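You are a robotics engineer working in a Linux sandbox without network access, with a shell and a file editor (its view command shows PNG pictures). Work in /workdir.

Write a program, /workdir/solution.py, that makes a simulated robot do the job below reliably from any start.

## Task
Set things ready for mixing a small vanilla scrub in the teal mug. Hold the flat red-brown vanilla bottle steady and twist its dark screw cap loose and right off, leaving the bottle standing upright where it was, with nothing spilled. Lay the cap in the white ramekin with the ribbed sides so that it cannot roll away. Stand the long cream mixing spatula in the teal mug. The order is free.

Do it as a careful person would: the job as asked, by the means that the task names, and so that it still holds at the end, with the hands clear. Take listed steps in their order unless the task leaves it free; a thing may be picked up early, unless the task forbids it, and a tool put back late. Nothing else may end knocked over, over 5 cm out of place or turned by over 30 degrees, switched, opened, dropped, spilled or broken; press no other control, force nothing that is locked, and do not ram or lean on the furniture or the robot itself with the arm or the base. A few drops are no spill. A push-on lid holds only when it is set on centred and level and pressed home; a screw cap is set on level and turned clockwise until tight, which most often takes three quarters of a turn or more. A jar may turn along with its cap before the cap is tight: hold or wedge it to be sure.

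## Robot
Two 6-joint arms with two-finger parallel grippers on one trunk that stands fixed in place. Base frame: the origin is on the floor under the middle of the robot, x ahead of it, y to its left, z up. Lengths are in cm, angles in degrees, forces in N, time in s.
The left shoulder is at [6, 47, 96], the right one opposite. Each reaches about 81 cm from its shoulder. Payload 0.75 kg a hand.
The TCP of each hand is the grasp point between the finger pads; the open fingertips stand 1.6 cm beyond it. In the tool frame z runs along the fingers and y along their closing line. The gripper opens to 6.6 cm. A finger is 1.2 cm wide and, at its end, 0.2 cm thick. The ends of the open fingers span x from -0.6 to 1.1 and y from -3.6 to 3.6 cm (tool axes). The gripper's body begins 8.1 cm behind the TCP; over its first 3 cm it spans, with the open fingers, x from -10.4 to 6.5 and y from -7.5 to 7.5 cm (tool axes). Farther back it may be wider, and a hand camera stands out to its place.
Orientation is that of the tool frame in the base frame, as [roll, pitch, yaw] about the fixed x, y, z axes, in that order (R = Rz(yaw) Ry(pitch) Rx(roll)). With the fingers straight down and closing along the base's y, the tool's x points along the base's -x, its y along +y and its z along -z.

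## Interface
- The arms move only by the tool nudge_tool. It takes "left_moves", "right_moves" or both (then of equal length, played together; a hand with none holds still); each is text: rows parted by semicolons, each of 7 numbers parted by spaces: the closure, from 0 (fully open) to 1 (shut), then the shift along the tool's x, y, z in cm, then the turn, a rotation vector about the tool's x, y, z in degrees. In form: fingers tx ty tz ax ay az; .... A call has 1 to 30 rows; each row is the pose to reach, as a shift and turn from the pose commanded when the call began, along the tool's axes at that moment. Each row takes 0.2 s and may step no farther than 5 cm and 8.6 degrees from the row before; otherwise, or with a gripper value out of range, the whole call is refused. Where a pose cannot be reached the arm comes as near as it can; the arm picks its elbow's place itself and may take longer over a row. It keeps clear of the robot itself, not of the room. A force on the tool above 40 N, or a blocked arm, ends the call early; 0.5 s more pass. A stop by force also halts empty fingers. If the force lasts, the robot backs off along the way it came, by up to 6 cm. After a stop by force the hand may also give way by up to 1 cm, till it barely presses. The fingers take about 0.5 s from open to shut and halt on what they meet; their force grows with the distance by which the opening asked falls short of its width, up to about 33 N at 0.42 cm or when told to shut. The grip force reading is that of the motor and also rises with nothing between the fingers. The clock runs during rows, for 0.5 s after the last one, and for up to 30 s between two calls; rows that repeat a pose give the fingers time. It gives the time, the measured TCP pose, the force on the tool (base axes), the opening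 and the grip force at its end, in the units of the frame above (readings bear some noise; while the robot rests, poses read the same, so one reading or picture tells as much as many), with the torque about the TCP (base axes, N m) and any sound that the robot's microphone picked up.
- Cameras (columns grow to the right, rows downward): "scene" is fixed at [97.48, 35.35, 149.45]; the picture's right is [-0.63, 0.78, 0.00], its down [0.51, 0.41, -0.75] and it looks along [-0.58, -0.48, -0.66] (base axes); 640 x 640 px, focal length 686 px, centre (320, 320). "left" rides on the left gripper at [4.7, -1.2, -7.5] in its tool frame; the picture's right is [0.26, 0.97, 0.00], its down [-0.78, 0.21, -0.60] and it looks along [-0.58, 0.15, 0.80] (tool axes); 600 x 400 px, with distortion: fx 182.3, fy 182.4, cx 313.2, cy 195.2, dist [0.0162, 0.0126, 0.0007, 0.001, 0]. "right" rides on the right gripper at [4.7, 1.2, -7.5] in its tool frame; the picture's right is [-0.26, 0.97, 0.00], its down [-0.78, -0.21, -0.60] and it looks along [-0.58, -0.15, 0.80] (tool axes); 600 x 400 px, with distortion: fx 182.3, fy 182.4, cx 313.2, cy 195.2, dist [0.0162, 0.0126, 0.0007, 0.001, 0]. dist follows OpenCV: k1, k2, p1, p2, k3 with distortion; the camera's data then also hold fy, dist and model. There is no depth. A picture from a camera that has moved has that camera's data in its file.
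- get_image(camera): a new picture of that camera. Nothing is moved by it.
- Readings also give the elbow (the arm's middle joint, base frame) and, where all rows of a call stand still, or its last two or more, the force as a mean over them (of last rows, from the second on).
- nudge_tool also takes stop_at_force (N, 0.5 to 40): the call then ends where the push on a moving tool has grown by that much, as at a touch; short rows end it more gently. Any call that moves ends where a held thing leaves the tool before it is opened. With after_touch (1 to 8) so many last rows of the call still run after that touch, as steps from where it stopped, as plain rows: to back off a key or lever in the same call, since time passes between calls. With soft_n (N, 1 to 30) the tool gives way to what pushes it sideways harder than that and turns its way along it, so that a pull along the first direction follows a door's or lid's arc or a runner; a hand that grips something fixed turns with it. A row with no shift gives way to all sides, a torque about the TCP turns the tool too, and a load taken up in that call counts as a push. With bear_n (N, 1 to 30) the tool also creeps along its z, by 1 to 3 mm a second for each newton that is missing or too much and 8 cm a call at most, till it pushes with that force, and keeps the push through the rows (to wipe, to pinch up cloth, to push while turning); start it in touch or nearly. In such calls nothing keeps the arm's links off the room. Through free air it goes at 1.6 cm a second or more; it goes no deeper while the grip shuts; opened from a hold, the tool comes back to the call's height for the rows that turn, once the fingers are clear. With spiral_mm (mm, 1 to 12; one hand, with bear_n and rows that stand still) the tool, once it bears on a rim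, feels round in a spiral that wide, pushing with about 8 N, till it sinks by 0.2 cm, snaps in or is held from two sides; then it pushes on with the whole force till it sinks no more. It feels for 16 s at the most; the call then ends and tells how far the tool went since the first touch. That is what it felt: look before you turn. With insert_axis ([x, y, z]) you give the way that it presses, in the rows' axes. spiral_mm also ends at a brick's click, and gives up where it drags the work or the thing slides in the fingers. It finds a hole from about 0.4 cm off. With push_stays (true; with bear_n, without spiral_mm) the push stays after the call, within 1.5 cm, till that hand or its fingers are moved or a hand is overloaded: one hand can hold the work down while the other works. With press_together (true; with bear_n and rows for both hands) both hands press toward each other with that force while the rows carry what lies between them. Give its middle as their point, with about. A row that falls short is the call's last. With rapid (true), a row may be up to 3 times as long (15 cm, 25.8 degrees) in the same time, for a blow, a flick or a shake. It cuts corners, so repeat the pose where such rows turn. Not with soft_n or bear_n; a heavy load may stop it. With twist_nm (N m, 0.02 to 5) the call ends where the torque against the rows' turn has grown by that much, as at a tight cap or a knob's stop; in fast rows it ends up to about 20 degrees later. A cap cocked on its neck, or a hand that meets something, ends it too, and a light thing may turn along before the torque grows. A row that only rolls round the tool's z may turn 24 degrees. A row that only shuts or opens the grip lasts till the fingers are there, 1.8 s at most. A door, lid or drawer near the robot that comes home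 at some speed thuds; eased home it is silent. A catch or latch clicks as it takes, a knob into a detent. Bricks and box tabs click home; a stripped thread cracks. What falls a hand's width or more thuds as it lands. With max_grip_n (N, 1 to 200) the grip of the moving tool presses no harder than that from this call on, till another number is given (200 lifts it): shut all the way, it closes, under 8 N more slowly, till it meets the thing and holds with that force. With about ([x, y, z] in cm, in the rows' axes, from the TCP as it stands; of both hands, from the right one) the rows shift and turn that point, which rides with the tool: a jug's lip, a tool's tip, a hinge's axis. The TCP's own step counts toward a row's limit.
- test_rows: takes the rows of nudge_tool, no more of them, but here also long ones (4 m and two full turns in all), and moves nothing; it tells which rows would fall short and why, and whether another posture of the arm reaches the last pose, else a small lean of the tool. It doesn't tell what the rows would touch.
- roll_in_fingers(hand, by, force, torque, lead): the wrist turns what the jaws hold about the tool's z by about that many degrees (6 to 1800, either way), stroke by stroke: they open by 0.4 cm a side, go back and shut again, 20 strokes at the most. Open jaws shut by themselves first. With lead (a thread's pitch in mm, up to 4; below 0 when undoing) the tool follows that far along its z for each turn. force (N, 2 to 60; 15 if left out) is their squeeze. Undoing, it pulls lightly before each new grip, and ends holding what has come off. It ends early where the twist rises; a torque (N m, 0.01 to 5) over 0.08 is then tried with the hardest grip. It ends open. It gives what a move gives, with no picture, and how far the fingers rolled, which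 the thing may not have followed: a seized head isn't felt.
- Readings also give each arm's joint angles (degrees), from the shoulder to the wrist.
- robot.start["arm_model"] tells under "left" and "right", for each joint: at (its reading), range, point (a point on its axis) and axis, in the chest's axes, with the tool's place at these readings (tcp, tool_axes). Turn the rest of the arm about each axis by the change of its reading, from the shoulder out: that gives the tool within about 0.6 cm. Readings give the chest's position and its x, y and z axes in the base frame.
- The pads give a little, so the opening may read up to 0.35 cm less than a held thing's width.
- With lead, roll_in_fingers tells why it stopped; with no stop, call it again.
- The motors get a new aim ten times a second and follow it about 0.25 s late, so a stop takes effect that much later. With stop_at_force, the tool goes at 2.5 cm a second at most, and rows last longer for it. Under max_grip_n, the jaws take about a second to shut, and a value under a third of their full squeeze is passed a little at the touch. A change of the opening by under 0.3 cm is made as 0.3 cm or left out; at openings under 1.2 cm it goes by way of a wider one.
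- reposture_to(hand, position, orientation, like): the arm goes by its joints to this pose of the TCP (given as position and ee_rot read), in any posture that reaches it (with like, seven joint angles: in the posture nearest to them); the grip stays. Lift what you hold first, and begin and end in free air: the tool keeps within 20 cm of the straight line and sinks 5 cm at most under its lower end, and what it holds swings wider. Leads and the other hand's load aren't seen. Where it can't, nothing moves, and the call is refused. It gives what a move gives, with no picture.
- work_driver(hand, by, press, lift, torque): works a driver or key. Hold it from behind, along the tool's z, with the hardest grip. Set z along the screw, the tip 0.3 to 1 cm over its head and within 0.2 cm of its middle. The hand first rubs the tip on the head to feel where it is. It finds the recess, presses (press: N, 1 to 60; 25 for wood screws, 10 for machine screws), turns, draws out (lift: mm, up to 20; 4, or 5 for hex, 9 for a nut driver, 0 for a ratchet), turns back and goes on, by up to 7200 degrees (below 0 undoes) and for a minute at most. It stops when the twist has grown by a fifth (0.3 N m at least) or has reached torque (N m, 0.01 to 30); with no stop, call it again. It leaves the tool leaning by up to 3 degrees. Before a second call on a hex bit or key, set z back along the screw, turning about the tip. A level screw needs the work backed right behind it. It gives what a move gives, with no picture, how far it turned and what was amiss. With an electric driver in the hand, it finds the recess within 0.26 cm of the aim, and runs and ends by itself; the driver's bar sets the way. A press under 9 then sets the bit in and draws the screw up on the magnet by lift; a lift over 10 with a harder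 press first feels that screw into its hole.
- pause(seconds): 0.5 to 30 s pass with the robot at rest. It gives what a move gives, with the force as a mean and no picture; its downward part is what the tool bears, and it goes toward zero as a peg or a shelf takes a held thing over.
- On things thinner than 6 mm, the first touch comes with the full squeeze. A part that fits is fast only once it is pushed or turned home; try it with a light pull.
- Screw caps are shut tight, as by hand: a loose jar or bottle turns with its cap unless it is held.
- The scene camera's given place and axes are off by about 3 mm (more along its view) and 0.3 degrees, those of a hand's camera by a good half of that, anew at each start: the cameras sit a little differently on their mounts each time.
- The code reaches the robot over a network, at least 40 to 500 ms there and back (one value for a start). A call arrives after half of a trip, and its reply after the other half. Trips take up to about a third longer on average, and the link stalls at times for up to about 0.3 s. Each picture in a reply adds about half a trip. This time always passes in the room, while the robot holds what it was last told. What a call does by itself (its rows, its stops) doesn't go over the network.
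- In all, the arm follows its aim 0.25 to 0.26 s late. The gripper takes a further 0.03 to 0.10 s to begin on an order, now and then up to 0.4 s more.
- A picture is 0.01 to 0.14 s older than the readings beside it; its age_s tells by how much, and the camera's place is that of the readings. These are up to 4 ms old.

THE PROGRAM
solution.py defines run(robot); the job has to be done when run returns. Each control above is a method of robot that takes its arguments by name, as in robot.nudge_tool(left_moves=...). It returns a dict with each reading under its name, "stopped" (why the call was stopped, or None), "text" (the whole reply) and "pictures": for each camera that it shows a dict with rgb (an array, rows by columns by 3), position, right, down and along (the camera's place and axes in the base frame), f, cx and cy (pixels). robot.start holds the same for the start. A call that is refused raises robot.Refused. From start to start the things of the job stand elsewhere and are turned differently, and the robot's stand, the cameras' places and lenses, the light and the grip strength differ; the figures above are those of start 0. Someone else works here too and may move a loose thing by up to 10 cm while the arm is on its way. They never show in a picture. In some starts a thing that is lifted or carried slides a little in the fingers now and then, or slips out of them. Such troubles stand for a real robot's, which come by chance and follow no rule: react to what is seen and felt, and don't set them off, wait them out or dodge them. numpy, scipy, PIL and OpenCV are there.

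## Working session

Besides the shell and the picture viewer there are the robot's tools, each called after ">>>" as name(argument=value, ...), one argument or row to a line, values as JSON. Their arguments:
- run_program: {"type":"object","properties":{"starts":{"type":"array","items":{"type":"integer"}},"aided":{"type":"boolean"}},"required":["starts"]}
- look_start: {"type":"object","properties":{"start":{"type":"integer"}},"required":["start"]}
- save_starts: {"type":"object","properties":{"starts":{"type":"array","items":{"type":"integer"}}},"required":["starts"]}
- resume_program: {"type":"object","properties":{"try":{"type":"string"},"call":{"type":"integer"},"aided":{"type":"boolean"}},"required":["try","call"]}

Start 0 reads:
time: 0.0
left_position: [26.32, 12.19, 108.22]
left_ee_rot: [179.4, -0.3, 179.9]
left_contact_force: [-0.1, 0.0, -0.3]
left_ft_torque: [-0.05, 0.06, -0.01]
left_grip_width: 6.61
left_grip_force: 0.1
left_joint angles: [59.7, 9.3, 0.0, 73.8, 0.0, 97.5, 59.6]
left_elbow: [11.4, 37.71, 124.59]
right_position: [32.64, -13.82, 104.1]
right_ee_rot: [-179.5, -0.5, -179.8]
right_contact_force: [0.3, -0.8, -0.6]
right_ft_torque: [0.03, -0.06, 0.01]
right_grip_width: 6.61
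right_grip_force: 0.0
right_joint angles: [51.2, 13.5, 0.0, 76.0, 0.1, 91.3, 51.0]
right_elbow: [13.98, -37.0, 123.82]
chest position: [-0.01, 0.0, 95.99]
chest axes: [[1.0, 0.0, 0.0], [0.0, 1.0, 0.0], [0.0, 0.0, 1.0]]
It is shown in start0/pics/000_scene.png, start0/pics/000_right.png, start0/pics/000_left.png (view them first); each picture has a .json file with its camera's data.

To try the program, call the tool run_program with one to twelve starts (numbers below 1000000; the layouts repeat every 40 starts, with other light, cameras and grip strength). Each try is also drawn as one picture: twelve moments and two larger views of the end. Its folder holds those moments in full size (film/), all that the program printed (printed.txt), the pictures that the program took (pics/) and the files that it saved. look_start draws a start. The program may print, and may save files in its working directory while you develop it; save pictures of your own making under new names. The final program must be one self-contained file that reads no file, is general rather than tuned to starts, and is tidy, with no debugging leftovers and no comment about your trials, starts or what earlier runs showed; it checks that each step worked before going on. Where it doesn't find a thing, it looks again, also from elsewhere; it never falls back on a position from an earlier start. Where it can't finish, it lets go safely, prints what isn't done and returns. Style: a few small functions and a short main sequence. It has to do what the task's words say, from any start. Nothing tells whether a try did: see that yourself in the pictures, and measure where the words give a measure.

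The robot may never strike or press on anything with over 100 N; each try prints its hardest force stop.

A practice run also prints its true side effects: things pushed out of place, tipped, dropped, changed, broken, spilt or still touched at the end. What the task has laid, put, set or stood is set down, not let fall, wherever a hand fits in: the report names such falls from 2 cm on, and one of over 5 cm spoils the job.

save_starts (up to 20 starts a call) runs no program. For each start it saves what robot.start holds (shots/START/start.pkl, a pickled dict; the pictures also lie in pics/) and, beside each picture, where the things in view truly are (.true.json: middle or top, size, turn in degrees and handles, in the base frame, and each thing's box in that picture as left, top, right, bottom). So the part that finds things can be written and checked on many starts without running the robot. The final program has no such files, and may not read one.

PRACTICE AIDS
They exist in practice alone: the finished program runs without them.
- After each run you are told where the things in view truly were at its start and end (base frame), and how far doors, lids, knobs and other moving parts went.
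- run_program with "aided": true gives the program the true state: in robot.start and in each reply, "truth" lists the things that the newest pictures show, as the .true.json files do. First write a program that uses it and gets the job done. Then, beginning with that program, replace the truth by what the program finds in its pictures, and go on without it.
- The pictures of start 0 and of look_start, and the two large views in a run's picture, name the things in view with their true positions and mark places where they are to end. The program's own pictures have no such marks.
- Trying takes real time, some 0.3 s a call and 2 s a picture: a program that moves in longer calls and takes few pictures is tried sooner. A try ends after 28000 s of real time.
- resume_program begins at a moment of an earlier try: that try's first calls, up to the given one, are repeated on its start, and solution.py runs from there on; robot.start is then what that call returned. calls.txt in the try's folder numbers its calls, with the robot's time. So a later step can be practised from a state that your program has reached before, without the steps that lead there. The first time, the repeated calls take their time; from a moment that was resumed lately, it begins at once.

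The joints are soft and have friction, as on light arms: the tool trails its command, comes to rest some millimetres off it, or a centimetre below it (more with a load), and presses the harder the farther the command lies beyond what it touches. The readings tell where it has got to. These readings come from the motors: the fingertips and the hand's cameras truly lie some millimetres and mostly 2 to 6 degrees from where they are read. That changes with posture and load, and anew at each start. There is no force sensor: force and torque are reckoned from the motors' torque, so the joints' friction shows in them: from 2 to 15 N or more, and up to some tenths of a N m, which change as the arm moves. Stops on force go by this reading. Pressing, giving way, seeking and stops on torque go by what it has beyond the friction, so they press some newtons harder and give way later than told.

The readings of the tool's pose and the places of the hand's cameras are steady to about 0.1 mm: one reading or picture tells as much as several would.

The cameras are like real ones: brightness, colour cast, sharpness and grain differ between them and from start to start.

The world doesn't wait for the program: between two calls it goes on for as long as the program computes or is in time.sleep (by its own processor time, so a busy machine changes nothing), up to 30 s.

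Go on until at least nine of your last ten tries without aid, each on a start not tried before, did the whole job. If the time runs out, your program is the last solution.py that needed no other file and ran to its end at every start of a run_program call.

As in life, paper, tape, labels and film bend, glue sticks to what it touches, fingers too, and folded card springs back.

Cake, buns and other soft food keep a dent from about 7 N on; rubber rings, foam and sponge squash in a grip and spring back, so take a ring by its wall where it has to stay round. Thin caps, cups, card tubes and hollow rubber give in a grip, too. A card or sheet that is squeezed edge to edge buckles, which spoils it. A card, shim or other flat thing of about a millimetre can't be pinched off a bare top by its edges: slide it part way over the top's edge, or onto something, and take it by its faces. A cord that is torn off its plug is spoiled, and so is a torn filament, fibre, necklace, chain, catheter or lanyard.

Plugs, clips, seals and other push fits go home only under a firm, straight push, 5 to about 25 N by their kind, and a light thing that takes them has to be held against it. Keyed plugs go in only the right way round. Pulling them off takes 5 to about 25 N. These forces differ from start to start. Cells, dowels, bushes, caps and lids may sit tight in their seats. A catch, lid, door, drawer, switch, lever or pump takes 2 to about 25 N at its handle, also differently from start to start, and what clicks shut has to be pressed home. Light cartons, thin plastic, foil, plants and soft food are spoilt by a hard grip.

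```bash
cd /workdir; ls -laR . | head -50; cat start0/pics/*.json; nproc; free -g; python3 -c "import cv2, scipy, numpy; print(cv2.__version__, scipy.__version__, numpy.__version__)"; pip list 2>/dev/null
```

```text
.:
total 16
drwxr-xr-x  4 agent agent 4096 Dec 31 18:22 .
drwxr-xr-x 22 root  root  4096 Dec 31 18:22 ..
drwxr-xr-x  2 agent agent 4096 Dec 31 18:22 pics
drwxr-xr-x  3 agent agent 4096 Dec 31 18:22 start0

./pics:
total 8
drwxr-xr-x 2 agent agent 4096 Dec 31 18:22 .
drwxr-xr-x 4 agent agent 4096 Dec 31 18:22 ..

./start0:
total 12
drwxr-xr-x 3 agent agent 4096 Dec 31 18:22 .
drwxr-xr-x 4 agent agent 4096 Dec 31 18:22 ..
drwxr-xr-x 2 agent agent 4096 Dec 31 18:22 pics

./start0/pics:
total 1096
drwxr-xr-x 2 agent agent   4096 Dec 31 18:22 .
drwxr-xr-x 3 agent agent   4096 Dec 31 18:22 ..
-rw-r--r-- 1 agent agent    271 Jan  1  1970 000_left.json
-rw-r--r-- 1 agent agent 302414 Jan  1  1970 000_left.png
-rw-r--r-- 1 agent agent    273 Jan  1  1970 000_right.json
-rw-r--r-- 1 agent agent 307851 Jan  1  1970 000_right.png
-rw-r--r-- 1 agent agent    196 Jan  1  1970 000_scene.json
-rw-r--r-- 1 agent agent 485172 Jan  1  1970 000_scene.png
{"position": [21.68, 10.86, 115.79], "right": [-0.2548, 0.967, 0.0101], "down": [0.7793, 0.1992, 0.5942], "along": [0.5726, 0.1593, -0.8043], "f": 182.3, "cx": 313.2, "cy": 195.2, "fy": 182.4, "dist": [0.0162, 0.0126, 0.0007, 0.001, 0], "model": "radial", "age_s": 0.029}{"position": [27.95, -12.53, 111.71], "right": [0.253, 0.9674, -0.011], "down": [0.7818, -0.1978, 0.5913], "along": [0.5699, -0.1582, -0.8064], "f": 182.3, "cx": 313.2, "cy": 195.2, "fy": 182.4, "dist": [0.0162, 0.0126, 0.0007, 0.001, 0], "model": "radial", "age_s": 0.049}{"position": [97.48, 35.35, 149.45], "right": [-0.6318, 0.7752, 0.0], "down": [0.5089, 0.4148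, -0.7543], "along": [-0.5847, -0.4765, -0.6565], "f": 685.8, "cx": 320.0, "cy": 320.0, "age_s": 0.042}2
               total        used        free      shared  buff/cache   available
Mem:               3           0           3           0           0           3
Swap:              0           0           0
4.12.0 1.16.1 2.3.5
```

View /workdir/start0/pics/000_scene.png

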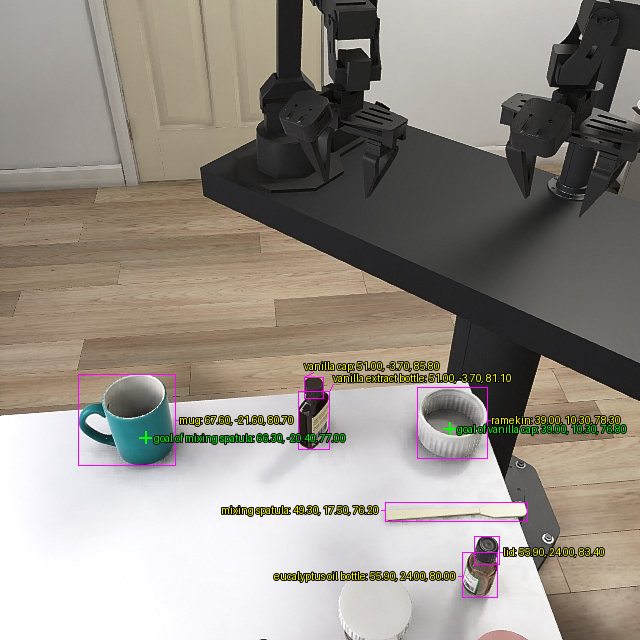

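View /workdir/start0/pics/000_right.png

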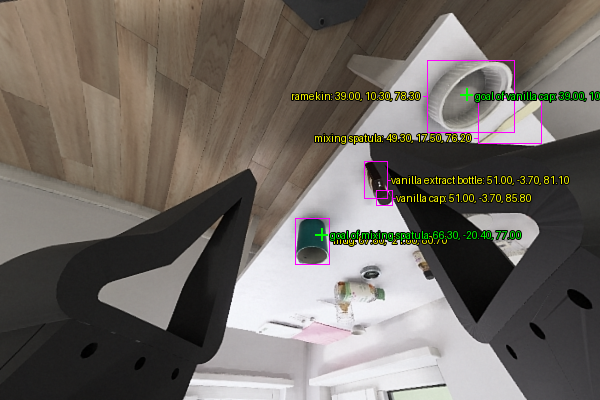

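View /workdir/start0/pics/000_left.png

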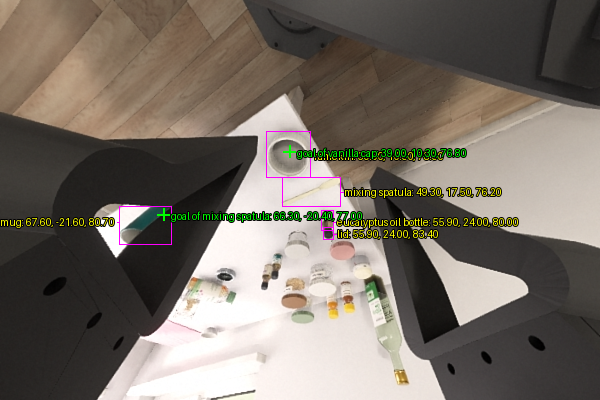

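>>> save_starts(
  starts=[0,1,2,3,4,5,6,7,8,9,10,11,12,13,14,15,16,17,18,19],
)

```text
shots/0: start.pkl, pics/000_scene.true.json, pics/000_right.true.json, pics/000_left.true.json
shots/1: start.pkl, pics/000_scene.true.json, pics/000_right.true.json, pics/000_left.true.json
shots/2: start.pkl, pics/000_scene.true.json, pics/000_right.true.json, pics/000_left.true.json
shots/3: start.pkl, pics/000_scene.true.json, pics/000_right.true.json, pics/000_left.true.json
shots/4: start.pkl, pics/000_scene.true.json, pics/000_right.true.json, pics/000_left.true.json
shots/5: start.pkl, pics/000_scene.true.json, pics/000_right.true.json, pics/000_left.true.json
shots/6: start.pkl, pics/000_scene.true.json, pics/000_right.true.json, pics/000_left.true.json
shots/7: start.pkl, pics/000_scene.true.json, pics/000_right.true.json, pics/000_left.true.json
shots/8: start.pkl, pics/000_scene.true.json, pics/000_right.true.json, pics/000_left.true.json
shots/9: start.pkl, pics/000_scene.true.json, pics/000_right.true.json, pics/000_left.true.json
shots/10: start.pkl, pics/000_scene.true.json, pics/000_right.true.json, pics/000_left.true.json
shots/11: start.pkl, pics/000_scene.true.json, pics/000_right.true.json, pics/000_left.true.json
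shots/12: start.pkl, pics/000_scene.true.json, pics/000_right.true.json, pics/000_left.true.json
shots/13: start.pkl, pics/000_scene.true.json, pics/000_right.true.json, pics/000_left.true.json
shots/14: start.pkl, pics/000_scene.true.json, pics/000_right.true.json, pics/000_left.true.json
shots/15: start.pkl, pics/000_scene.true.json, pics/000_right.true.json, pics/000_left.true.json
shots/16: start.pkl, pics/000_scene.true.json, pics/000_right.true.json, pics/000_left.true.json
shots/17: start.pkl, pics/000_scene.true.json, pics/000_right.true.json, pics/000_left.true.json
shots/18: start.pkl, pics/000_scene.true.json, pics/000_right.true.json, pics/000_left.true.json
shots/19: start.pkl, pics/000_scene.true.json, pics/000_right.true.json, pics/000_left.true.json
```

```bash
cd /workdir; ls shots/0 shots/0/pics; cat shots/0/pics/000_scene.true.json; echo; cat shots/0/pics/000_left.true.json; echo; python3 -c "
import pickle
d=pickle.load(open('shots/0/start.pkl','rb'))
for k,v in d.items():
    if k=='pictures':
        for c,p in v.items():
            print(c,{a:(b.shape if hasattr(b,'shape') and len(b.shape)>1 else b) for a,b in p.items()})
    else: print(k,repr(v))
"
```

```text
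shots/0:
pics
start.pkl

shots/0/pics:
000_left.json
000_left.png
000_left.true.json
000_right.json
000_right.png
000_right.true.json
000_scene.json
000_scene.png
000_scene.true.json
{"time_s": 0.0, "things": [{"name": "vanilla extract bottle", "centre": [51.0, -3.7, 81.1], "size": [4.6, 2.5, 10.2], "yaw": 7.0, "tilt": 0, "foot_top_z": [76.0, 86.2], "box": [298, 391, 329, 449]}, {"name": "vanilla cap", "centre": [51.0, -3.7, 85.8], "size": [2.4, 2.4, 1.5], "yaw": 7.0, "tilt": 0, "foot_top_z": [85.0, 86.5], "box": [304, 377, 323, 398]}, {"name": "table ramekin", "top": [39.0, 10.3, 76.8], "size": [5.8, 5.8], "yaw": 83.0}, {"name": "mixing spatula", "centre": [49.3, 17.5, 76.2], "size": [17.5, 2.1, 0.5], "yaw": 132.0, "tilt": 0, "foot_top_z": [76.0, 76.5], "box": [385, 502, 527, 521]}, {"name": "mug", "centre": [67.6, -21.6, 80.7], "size": [11.6, 7.8, 9.5], "yaw": -40.0, "tilt": 0, "foot_top_z": [76.0, 85.5], "handles": [[71.7, -25.1, 81.5]], "box": [78, 374, 175, 465]}, {"name": "ramekin", "centre": [39.0, 10.3, 78.3], "size": [9.0, 8.8, 4.6], "yaw": 83.0, "tilt": 0, "foot_top_z": [76.0, 80.6], "box": [417, 387, 487, 458]}, {"name": "lid", "centre": [55.9, 24.0, 83.4], "size": [2.4, 2.4, 1.8], "yaw": -25.0, "tilt": 0, "foot_top_z": [82.5, 84.3], "box": [474, 536, 499, 564]}, {"name": "eucalyptus oil bottle", "centre": [55.9, 24.0, 80.0], "size": [3.2, 3.2, 8.0], "yaw": -25.0, "tilt": 0, "foot_top_z": [76.0, 84.0], "box": [462, 552, 497, 597]}]}
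{"time_s": 0.0, "things": [{"name": "vanilla extract bottle", "centre": [51.0, -3.7, 81.1], "size": [4.6, 2.5, 10.2], "yaw": 7.0, "tilt": 0, "foot_top_z": [76.0, 86.2]}, {"name": "vanilla cap", "centre": [51.0, -3.7, 85.8], "size": [2.4, 2.4, 1.5], "yaw": 7.0, "tilt": 0, "foot_top_z": [85.0, 86.5]}, {"name": "table ramekin", "top": [39.0, 10.3, 76.8], "size": [5.8, 5.8], "yaw": 83.0}, {"name": "mixing spatula", "centre": [49.3, 17.5, 76.2], "size": [17.5, 2.1, 0.5], "yaw": 132.0, "tilt": 0, "foot_top_z": [76.0, 76.5], "box": [282, 177, 340, 206]}, {"name": "mug", "centre": [67.6, -21.6, 80.7], "size": [11.6, 7.8, 9.5], "yaw": -40.0, "tilt": 0, "foot_top_z": [76.0, 85.5], "handles": [[71.7, -25.1, 81.5]], "box": [119, 206, 171, 244]}, {"name": "ramekin", "centre": [39.0, 10.3, 78.3], "size": [9.0, 8.8, 4.6], "yaw": 83.0, "tilt": 0, "foot_top_z": [76.0, 80.6], "box": [266, 131, 310, 177]}, {"name": "lid", "centre": [55.9, 24.0, 83.4], "size": [2.4, 2.4, 1.8], "yaw": -25.0, "tilt": 0, "foot_top_z": [82.5, 84.3], "box": [323, 227, 333, 239]}, {"name": "eucalyptus oil bottle", "centre": [55.9, 24.0, 80.0], "size": [3.2, 3.2, 8.0], "yaw": -25.0, "tilt": 0, "foot_top_z": [76.0, 84.0], "box": [321, 210, 333, 230]}]}
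stopped None
text 'time: 0.0\nleft_position: [26.32, 12.19, 108.22]\nleft_ee_rot: [179.4, -0.3, 179.9]\nleft_contact_force: [-0.1, 0.0, -0.3]\nleft_ft_torque: [-0.05, 0.06, -0.01]\nleft_grip_width: 6.61\nleft_grip_force: 0.1\nleft_joint angles: [59.7, 9.3, 0.0, 73.8, 0.0, 97.5, 59.6]\nleft_elbow: [11.4, 37.71, 124.59]\nright_position: [32.64, -13.82, 104.1]\nright_ee_rot: [-179.5, -0.5, -179.8]\nright_contact_force: [0.3, -0.8, -0.6]\nright_ft_torque: [0.03, -0.06, 0.01]\nright_grip_width: 6.61\nright_grip_force: 0.0\nright_joint angles: [51.2, 13.5, 0.0, 76.0, 0.1, 91.3, 51.0]\nright_elbow: [13.98, -37.0, 123.82]\nchest position: [-0.01, 0.0, 95.99]\nchest axes: [[1.0, 0.0, 0.0], [0.0, 1.0, 0.0], [0.0, 0.0, 1.0]]'
time 0.0
left_position [26.32, 12.19, 108.22]
left_ee_rot [179.4, -0.3, 179.9]
left_contact_force [-0.1, 0.0, -0.3]
left_ft_torque [-0.05, 0.06, -0.01]
left_grip_width 6.61
left_grip_force 0.1
left_joint angles [59.7, 9.3, 0.0, 73.8, 0.0, 97.5, 59.6]
left_elbow [11.4, 37.71, 124.59]
right_position [32.64, -13.82, 104.1]
right_ee_rot [-179.5, -0.5, -179.8]
right_contact_force [0.3, -0.8, -0.6]
right_ft_torque [0.03, -0.06, 0.01]
right_grip_width 6.61
right_grip_force 0.0
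right_joint angles [51.2, 13.5, 0.0, 76.0, 0.1, 91.3, 51.0]
right_elbow [13.98, -37.0, 123.82]
chest position [-0.01, 0.0, 95.99]
chest axes [[1.0, 0.0, 0.0], [0.0, 1.0, 0.0], [0.0, 0.0, 1.0]]
scene {'position': array([ 97.48,  35.35, 149.45]), 'right': array([-0.6318,  0.7752,  0.    ]), 'down': array([ 0.5089,  0.4148, -0.7543]), 'along': array([-0.5847, -0.4765, -0.6565]), 'f': 685.8, 'cx': 320.0, 'cy': 320.0, 'age_s': 0.042, 'rgb': (640, 640, 3)}
right {'position': array([ 27.95, -12.53, 111.71]), 'right': array([ 0.253 ,  0.9674, -0.011 ]), 'down': array([ 0.7818, -0.1978,  0.5913]), 'along': array([ 0.5699, -0.1582, -0.8064]), 'f': 182.3, 'cx': 313.2, 'cy': 195.2, 'fy': 182.4, 'dist': array([0.0162, 0.0126, 0.0007, 0.001 , 0.    ]), 'model': 'radial', 'age_s': 0.049, 'rgb': (400, 600, 3)}
left {'position': array([ 21.68,  10.86, 115.79]), 'right': array([-0.2548,  0.967 ,  0.0101]), 'down': array([0.7793, 0.1992, 0.5942]), 'along': array([ 0.5726,  0.1593, -0.8043]), 'f': 182.3, 'cx': 313.2, 'cy': 195.2, 'fy': 182.4, 'dist': array([0.0162, 0.0126, 0.0007, 0.001 , 0.    ]), 'model': 'radial', 'age_s': 0.029, 'rgb': (400, 600, 3)}
arm_model {'left': {'at': [59.71, 9.35, 0.0, 73.82, -0.01, 97.48, 59.58], 'range': [[-175.0, 175.0], [-104.0, 70.0], [0.0, 0.0], [2.0, 178.0], [-175.0, 175.0], [-105.0, 126.0], [-175.0, 175.0]], 'point': [[6.0, 47.0, -4.8], [6.0, 47.0, 0.0], [6.0, 47.0, 0.0], [11.42, 37.72, 28.63], [21.44, 20.57, 31.01], [26.45, 12.0, 32.2], [26.39, 12.1, 21.73]], 'axis': [[0.0, 0.0, -1.0], [0.8635, 0.5044, 0.0], [0.0, 0.0, 0.0], [0.8635, 0.5044, 0.0], [-0.5008, 0.8573, -0.1189], [0.8635, 0.5044, 0.0002], [0.0056, -0.0099, 0.9999]], 'slides': [False, False, False, False, False, False, False], 'tcp': [26.34, 12.2, 12.23], 'tool_axes': [[-1.0, 0.0014, 0.0048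], [0.0014, 1.0, 0.0099], [-0.0048, 0.0099, -0.9999]]}, 'right': {'at': [51.22, 13.48, 0.0, 75.96, 0.11, 91.25, 51.02], 'range': [[-175.0, 175.0], [-104.0, 70.0], [0.0, 0.0], [2.0, 178.0], [-175.0, 175.0], [-105.0, 126.0], [-175.0, 175.0]], 'point': [[6.0, -47.0, -4.81], [6.0, -47.0, 0.0], [6.0, -47.0, 0.0], [14.01, -37.04, 27.79], [26.53, -21.44, 27.98], [32.79, -13.65, 28.08], [32.7, -13.73, 17.61]], 'axis': [[0.0, 0.0, 1.0], [-0.7796, 0.6263, 0.0], [0.0, 0.0, 0.0], [-0.7796, 0.6263, 0.0], [0.6263, 0.7795, 0.0099], [-0.7796, 0.6263, 0.0019], [-0.009, -0.0081, -0.9999]], 'slides': [False, False, False, False, False, False, False], 'tcp': [32.62, -13.81, 8.11], 'tool_axes': [[-1.0, -0.0027, 0.0082], [-0.0028, 1.0, -0.0081], [-0.0082, -0.0081, -0.9999]]}}
```

>>> save_starts(
  starts=[20,21,22,23,24,25,26,27,28,29,30,31,32,33,34,35,36,37,38,39],
)

```text
shots/20: start.pkl, pics/000_scene.true.json, pics/000_right.true.json, pics/000_left.true.json
shots/21: start.pkl, pics/000_scene.true.json, pics/000_right.true.json, pics/000_left.true.json
shots/22: start.pkl, pics/000_scene.true.json, pics/000_right.true.json, pics/000_left.true.json
shots/23: start.pkl, pics/000_scene.true.json, pics/000_right.true.json, pics/000_left.true.json
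shots/24: start.pkl, pics/000_scene.true.json, pics/000_right.true.json, pics/000_left.true.json
shots/25: start.pkl, pics/000_scene.true.json, pics/000_right.true.json, pics/000_left.true.json
shots/26: start.pkl, pics/000_scene.true.json, pics/000_right.true.json, pics/000_left.true.json
shots/27: start.pkl, pics/000_scene.true.json, pics/000_right.true.json, pics/000_left.true.json
shots/28: start.pkl, pics/000_scene.true.json, pics/000_right.true.json, pics/000_left.true.json
shots/29: start.pkl, pics/000_scene.true.json, pics/000_right.true.json, pics/000_left.true.json
shots/30: start.pkl, pics/000_scene.true.json, pics/000_right.true.json, pics/000_left.true.json
shots/31: start.pkl, pics/000_scene.true.json, pics/000_right.true.json, pics/000_left.true.json
shots/32: start.pkl, pics/000_scene.true.json, pics/000_right.true.json, pics/000_left.true.json
shots/33: start.pkl, pics/000_scene.true.json, pics/000_right.true.json, pics/000_left.true.json
shots/34: start.pkl, pics/000_scene.true.json, pics/000_right.true.json, pics/000_left.true.json
shots/35: start.pkl, pics/000_scene.true.json, pics/000_right.true.json, pics/000_left.true.json
shots/36: start.pkl, pics/000_scene.true.json, pics/000_right.true.json, pics/000_left.true.json
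shots/37: start.pkl, pics/000_scene.true.json, pics/000_right.true.json, pics/000_left.true.json
shots/38: start.pkl, pics/000_scene.true.json, pics/000_right.true.json, pics/000_left.true.json
shots/39: start.pkl, pics/000_scene.true.json, pics/000_right.true.json, pics/000_left.true.json
```

```bash
cd /workdir; mkdir -p dev; cat > dev/mont.py <<'E'
import cv2,sys,numpy as np
def mont(files,out,cols,scale=1.0,labels=None):
    ims=[]
    for i,f in enumerate(files):
        im=cv2.imread(f) if isinstance(f,str) else f.copy()
        if scale!=1: im=cv2.resize(im,None,fx=scale,fy=scale,interpolation=cv2.INTER_AREA if scale<1 else cv2.INTER_CUBIC)
        l=labels[i] if labels else (f[-24:] if isinstance(f,str) else '')
        cv2.putText(im,str(l),(4,16),cv2.FONT_HERSHEY_SIMPLEX,0.5,(0,0,255),1,cv2.LINE_AA)
        ims.append(im)
    h=max(i.shape[0] for i in ims);w=max(i.shape[1] for i in ims)
    rows=(len(ims)+cols-1)//cols
    M=np.zeros((rows*h,cols*w,3),np.uint8)
    for i,im in enumerate(ims):
        M[i//cols*h:i//cols*h+im.shape[0],i%cols*w:i%cols*w+im.shape[1]]=im
    cv2.imwrite(out,M)
if __name__=='__main__':
    mont(sys.argv[4:],sys.argv[1],int(sys.argv[2]),float(sys.argv[3]))
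E
python3 -c "
import sys; sys.path.insert(0,'dev')
from mont import mont
for k in range(0,20,10):
    mont([f'shots/{i}/pics/000_scene.png' for i in range(k,k+10)],f'dev/m{k}.png',4,0.7,list(range(k,k+10)))
"
```

```text
(no output)
```

```bash
cd /workdir; ls dev shots; python3 -c "
import sys; sys.path.insert(0,'dev')
from mont import mont
for k in range(0,40,12):
    r=list(range(k,min(k+12,40)))
    mont([f'shots/{i}/pics/000_scene.png' for i in r],f'dev/m{k}.png',4,0.7,r)
"; ls dev
```

```text
dev:
m0.png
m10.png
mont.py

shots:
0
1
10
11
12
13
14
15
16
17
18
19
2
20
21
22
23
24
25
26
27
28
29
3
30
31
32
33
34
35
36
37
38
39
4
5
6
7
8
9
m0.png
m10.png
m12.png
m24.png
m36.png
mont.py
```

View /workdir/dev/m0.png

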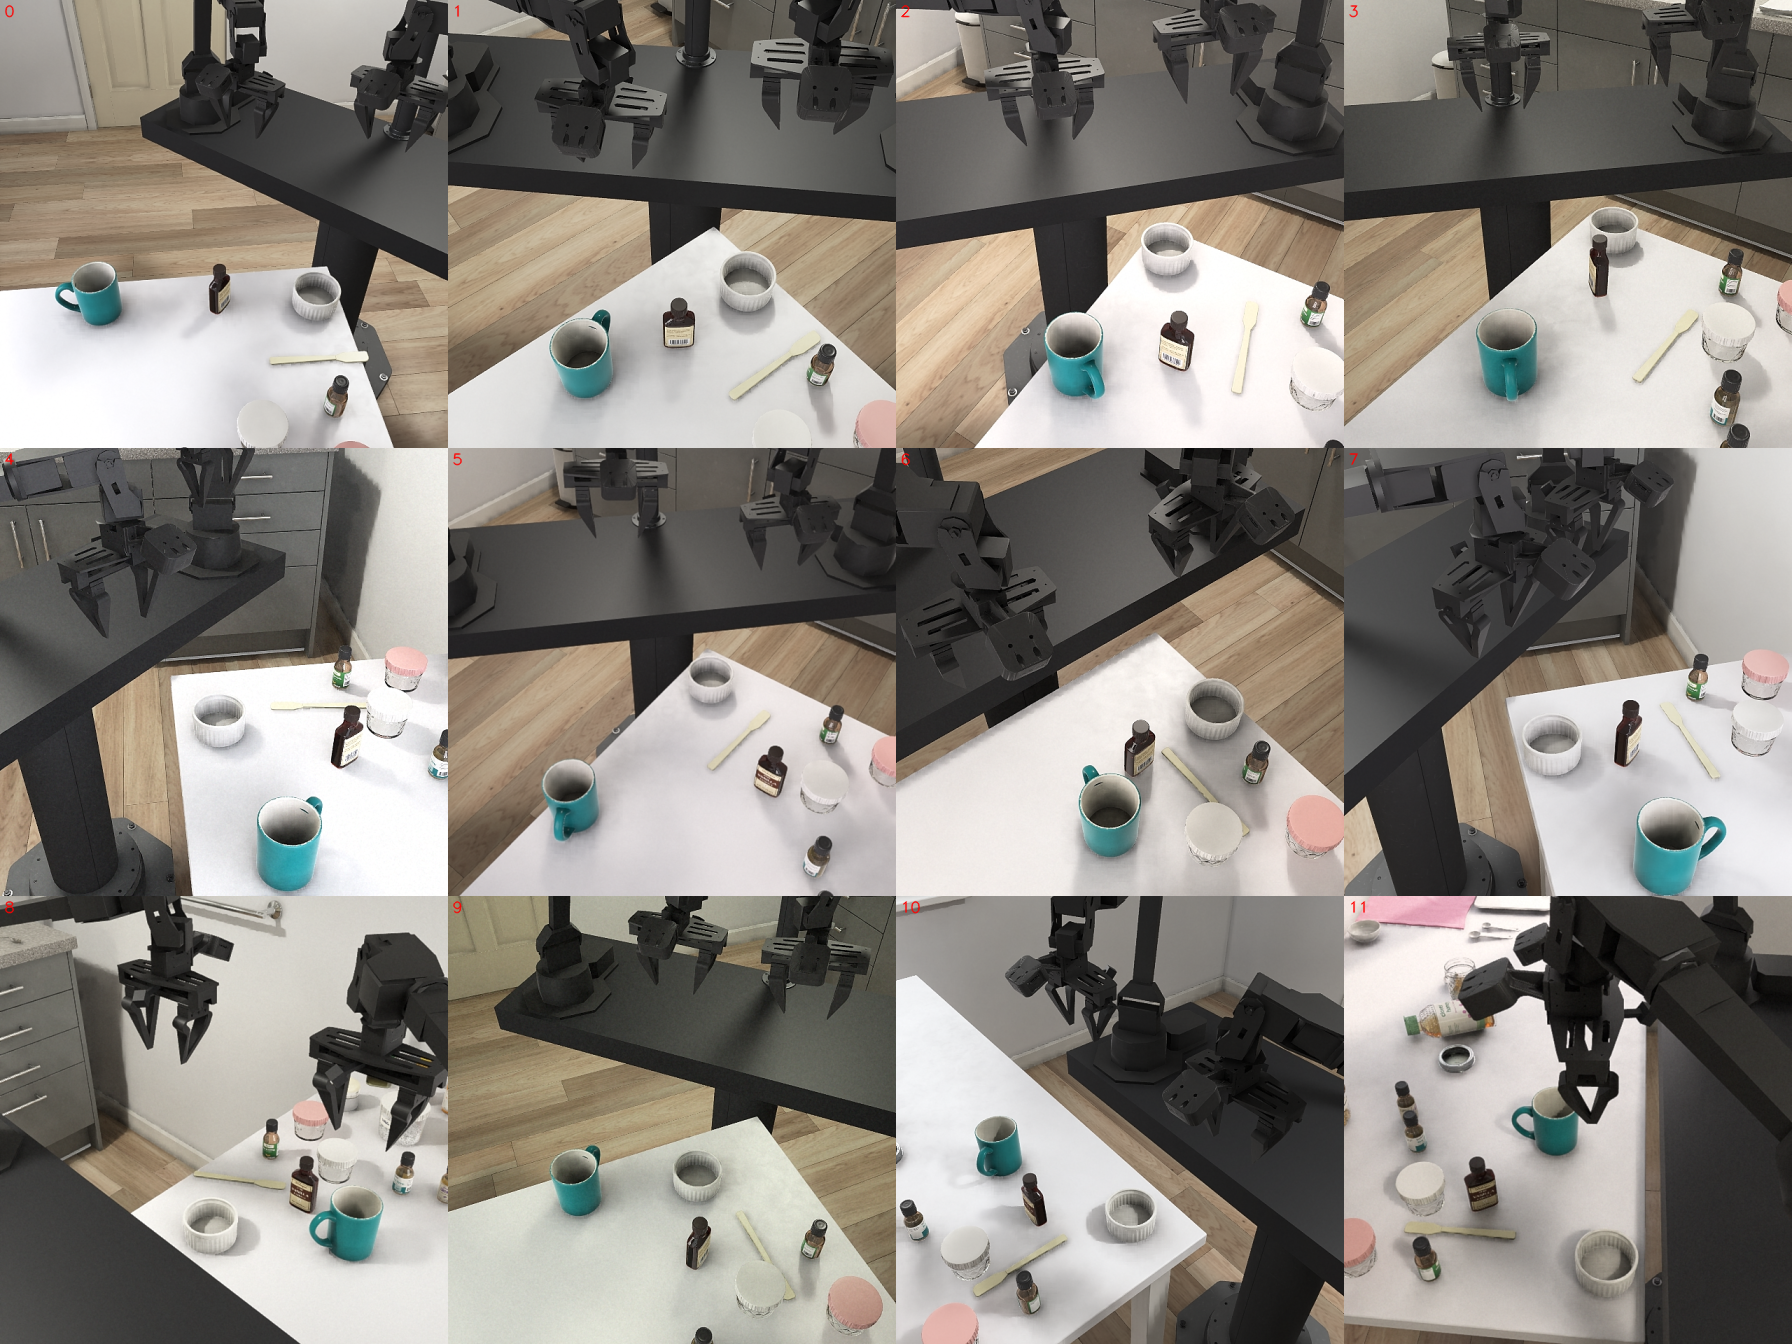

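```bash
cd /workdir; cat > dev/truth.py <<'E'
import json,pickle,numpy as np
def truth(i):
    T={}
    for c in ['scene','left','right']:
        for t in json.load(open(f'/workdir/shots/{i}/pics/000_{c}.true.json'))['things']:
            T.setdefault(t['name'],t)
    return T
def start(i): return pickle.load(open(f'/workdir/shots/{i}/start.pkl','rb'))
if __name__=='__main__':
    names=set()
    for i in range(40):
        T=truth(i);s=start(i);names|=set(T)
        f=lambda n:('%5.1f %5.1f %4.0f'%(*T[n]['centre'][:2],T[n]['yaw'])) if n in T else '   --   '
        print('%2d'%i,'B',f('vanilla extract bottle'),'|S',f('mixing spatula'),'|M',f('mug'),'|R',f('ramekin'),'|E',f('eucalyptus oil bottle')[:11],'|z',T['mug']['foot_top_z'][0],'cam',np.round(s['scene']['position'] if 'scene' in s else s['pictures']['scene']['position']).astype(int))
    print(names)
    for n in names: print(n,{tuple(truth(i)[n]['size']) for i in range(40) if n in truth(i)})
E
python3 dev/truth.py
```

```text
 0 B  51.0  -3.7    7 |S  49.3  17.5  132 |M  67.6 -21.6  -40 |R  39.0  10.3   83 |E  55.9  24.0 |z 76.0 cam [ 97  35 149]
 1 B  45.2   3.2  -81 |S  47.5  18.1  132 |M  50.5  -9.1  164 |R  34.5  13.2 -156 |E  48.8  24.1 |z 76.0 cam [ 88   7 153]
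 2 B  50.8   7.8 -131 |S  50.6  19.2  148 |M  51.4  -6.1   17 |R  30.1  12.9   -4 |E  48.8  31.1 |z 76.0 cam [ 96 -11 147]
 3 B  44.1   9.8 -178 |S  58.3  17.2  131 |M  61.8  -6.6   -2 |R  31.5  15.6  128 |E  48.8  31.1 |z 76.0 cam [112  -8 139]
 4 B  58.7  13.9 -105 |S  48.8  23.2 -143 |M  61.9  -7.0   88 |R  38.3   7.4 -160 |E  48.8  31.1 |z 76.0 cam [ 84 -51 143]
 5 B  57.1  10.2   46 |S  46.5   8.1  129 |M  58.5 -22.5  -16 |R  32.9   5.2   24 |E  48.8  24.1 |z 76.0 cam [102 -14 154]
 6 B  39.7   0.3  -85 |S  48.7   5.0    0 |M  43.8  -9.2  170 |R  40.1  15.0   29 |E  51.5  12.5 |z 76.0 cam [ 73 -30 155]
 7 B  45.1   5.5  -92 |S  51.8  14.0  140 |M  59.2  -8.5   45 |R  35.3  -0.1 -166 |E  48.8  24.0 |z 76.0 cam [ 70 -54 144]
 8 B  44.2  -0.9  -85 |S  41.6  11.9  -59 |M  40.5 -11.2  150 |R  28.0   5.9 -123 |E  51.5  12.5 |z 76.0 cam [-18 -41 144]
 9 B  57.1   7.0   -9 |S  52.1  16.8   45 |M  52.5 -16.7  180 |R  42.8   1.5  105 |E  48.8  24.0 |z 76.0 cam [ 98  19 153]
10 B  46.8 -27.0   90 |S  53.7 -20.0    0 |M  46.5 -42.0   34 |R  34.2 -15.2 -156 |E  56.5 -12.5 |z 76.0 cam [ 70  28 147]
11 B  46.1   9.4 -151 |S  48.7  15.0    0 |M  37.7  -5.0    9 |R  25.9  19.7 -132 |E  51.5  22.5 |z 76.0 cam [ 27  64 154]
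12 B  61.3  -2.9 -153 |S  50.2   5.7   -9 |M  73.1 -16.9   80 |R  45.5  -8.1  -66 |E  55.9  17.0 |z 76.0 cam [106 -49 139]
13 B  43.7  -2.7  -63 |S  46.2   8.1  142 |M  57.8  -4.8    8 |R  33.0   5.9 -162 |E  48.8  24.0 |z 76.0 cam [101  14 141]
14 B  42.2   4.2 -103 |S  51.0  10.1  119 |M  58.8 -13.8  -59 |R  33.1  12.7   33 |E  48.8  24.1 |z 76.0 cam [ 94 -18 154]
15 B  52.3   3.3  -31 |S  51.1  13.2  -51 |M  56.0 -16.0 -165 |R  37.7  11.8  -96 |E  48.8  24.0 |z 76.0 cam [ 69  57 141]
16 B  47.1   5.2  -61 |S  46.5  -1.4  -11 |M  34.0 -15.7    6 |R  33.2   9.8   71 |E  56.5   7.5 |z 76.0 cam [ 73 -28 157]
17 B  43.1  -1.6  129 |S  50.9   7.2   54 |M  61.5 -19.6   -4 |R  34.9   6.2  127 |E  48.8  24.0 |z 76.0 cam [106 -23 149]
18 B  36.8   0.8    8 |S  42.6  19.4  137 |M  58.3  -1.8  155 |R  30.4   9.1  -11 |E  48.8  24.0 |z 76.0 cam [105  -3 135]
19 B  56.2  10.7   61 |S  44.9  21.0   98 |M  59.6 -11.6   20 |R  34.0   9.3  -73 |E  48.8  31.1 |z 76.0 cam [ 83 -39 154]
20 B  48.4  12.6 -102 |S  42.8  31.2  -77 |M  63.8  12.4  116 |R  33.3  18.7   -8 |E  48.8  38.2 |z 76.0 cam [ 95  27 153]
21 B  53.2   6.4   51 |S  43.1  15.7  130 |M  49.1 -13.8 -138 |R  30.1   4.7  -53 |E  48.8  24.0 |z 76.0 cam [ 94 -20 143]
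22 B  62.3   5.0 -110 |S  49.9  12.0  131 |M  67.0  -6.7  111 |R  39.7  -0.8   64 |E  55.9  17.0 |z 76.0 cam [ 94 -42 145]
23 B  43.6  -4.9  -41 |S  51.6   9.5  138 |M  64.7 -11.5   26 |R  35.1   2.8  121 |E  48.8  24.0 |z 76.0 cam [108  -6 142]
24 B  46.1  -1.8  -73 |S  52.1  16.8   45 |M  57.3  -9.6  133 |R  39.2  16.7  134 |E  48.8  24.0 |z 76.0 cam [ 85  41 151]
25 B  48.4   3.9  -89 |S  59.8   5.4  120 |M  52.3 -16.8   -3 |R  38.2  -1.1 -143 |E  48.8  24.0 |z 76.0 cam [ 25  62 137]
26 B  55.6   2.9   94 |S  42.1  18.0  102 |M  62.1  -9.1  163 |R  35.8   6.3  -27 |E  48.8  24.1 |z 76.0 cam [ 83 -31 157]
27 B  56.7   8.6  144 |S  52.1  16.8   45 |M  41.6  -5.9   32 |R  32.0   2.8 -102 |E  48.8  24.1 |z 76.0 cam [ 99 -17 142]
28 B  51.8  -2.3 -153 |S  59.2   9.7   45 |M  48.2 -14.0  153 |R  38.4   1.8   76 |E  55.9  17.0 |z 76.0 cam [ 91  14 158]
29 B  48.4  -6.4  131 |S  60.1   3.8  -71 |M  75.1 -21.0  -74 |R  40.2  -0.6   93 |E  55.9  17.0 |z 76.0 cam [ 75  44 156]
30 B  33.6   4.6   43 |S  42.3   0.9   97 |M  31.7  -8.7 -103 |R  24.7   9.0   92 |E  51.5  12.5 |z 76.0 cam [-38  62 168]
31 B  51.5  -2.6 -149 |S  53.1  11.7  157 |M  60.5 -16.3  136 |R  35.5   9.2 -110 |E  48.8  24.0 |z 76.0 cam [105   8 150]
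32 B  48.9  -2.9   23 |S  59.2   9.7   45 |M  66.8 -22.9  170 |R  41.2   7.4  121 |E  55.9  17.0 |z 76.0 cam [ 97 -33 159]
33 B  46.0  16.0   71 |S  56.5   8.4  -43 |M  53.0 -11.8  154 |R  32.7   1.5   50 |E  48.8  24.0 |z 76.0 cam [112 -50 169]
34 B  51.8   5.3  -19 |S  52.1  16.8   45 |M  61.7 -17.8  -58 |R  35.9   1.3  -96 |E  48.8  24.0 |z 76.0 cam [107 -21 153]
35 B  58.6   3.0  101 |S  50.8   8.9   64 |M  52.5 -17.6  -43 |R  35.8  15.1 -163 |E  48.8  24.0 |z 76.0 cam [ 60  42 159]
36 B  43.7   2.9  -84 |S  44.0  17.5  -69 |M  33.1  -7.3 -149 |R  31.4  20.0   91 |E  51.5  17.5 |z 76.0 cam [ 45  68 138]
37 B  42.8  13.8  150 |S  46.6  29.9  -60 |M  64.5  11.6 -122 |R  32.4  18.8   40 |E  48.8  38.2 |z 76.0 cam [-17  38 148]
38 B  41.7   9.1 -163 |S  52.1  16.8   45 |M  56.3 -14.1 -102 |R  36.5  -1.1    8 |E  48.8  24.0 |z 76.0 cam [ 73  51 151]
39 B  51.5  11.3  -77 |S  63.3  18.6   43 |M  53.6  -9.0   78 |R  32.8  13.6   50 |E  48.8  31.1 |z 76.0 cam [113   4 142]
{'metal screw band', 'eucalyptus oil bottle', 'kitchen timer', 'tea tree oil bottle', 'vanilla cap', 'ramekin', 'small gift jar', 'dial', 'lid', 'vanilla extract bottle', 'lavender oil bottle', 'mixing spatula', 'mug', 'gift jar lid', 'white sugar tub lid', 'table ramekin'}
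metal screw band {(7.3, 7.3, 1.6)}
eucalyptus oil bottle {(3.2, 3.2, 8.0)}
kitchen timer {(6.2, 6.2, 3.4)}
tea tree oil bottle {(3.2, 3.2, 8.0)}
vanilla cap {(2.4, 2.4, 1.5)}
ramekin {(9.0, 8.8, 4.6)}
small gift jar {(6.6, 6.6, 5.6)}Traceback (most recent call last):
  File "/workdir/dev/truth.py", line 16, in <module>
    for n in names: print(n,{tuple(truth(i)[n]['size']) for i in range(40) if n in truth(i)})
                                   ~~~~~~~~~~~^^^^^^^^
KeyError: 'size'
```

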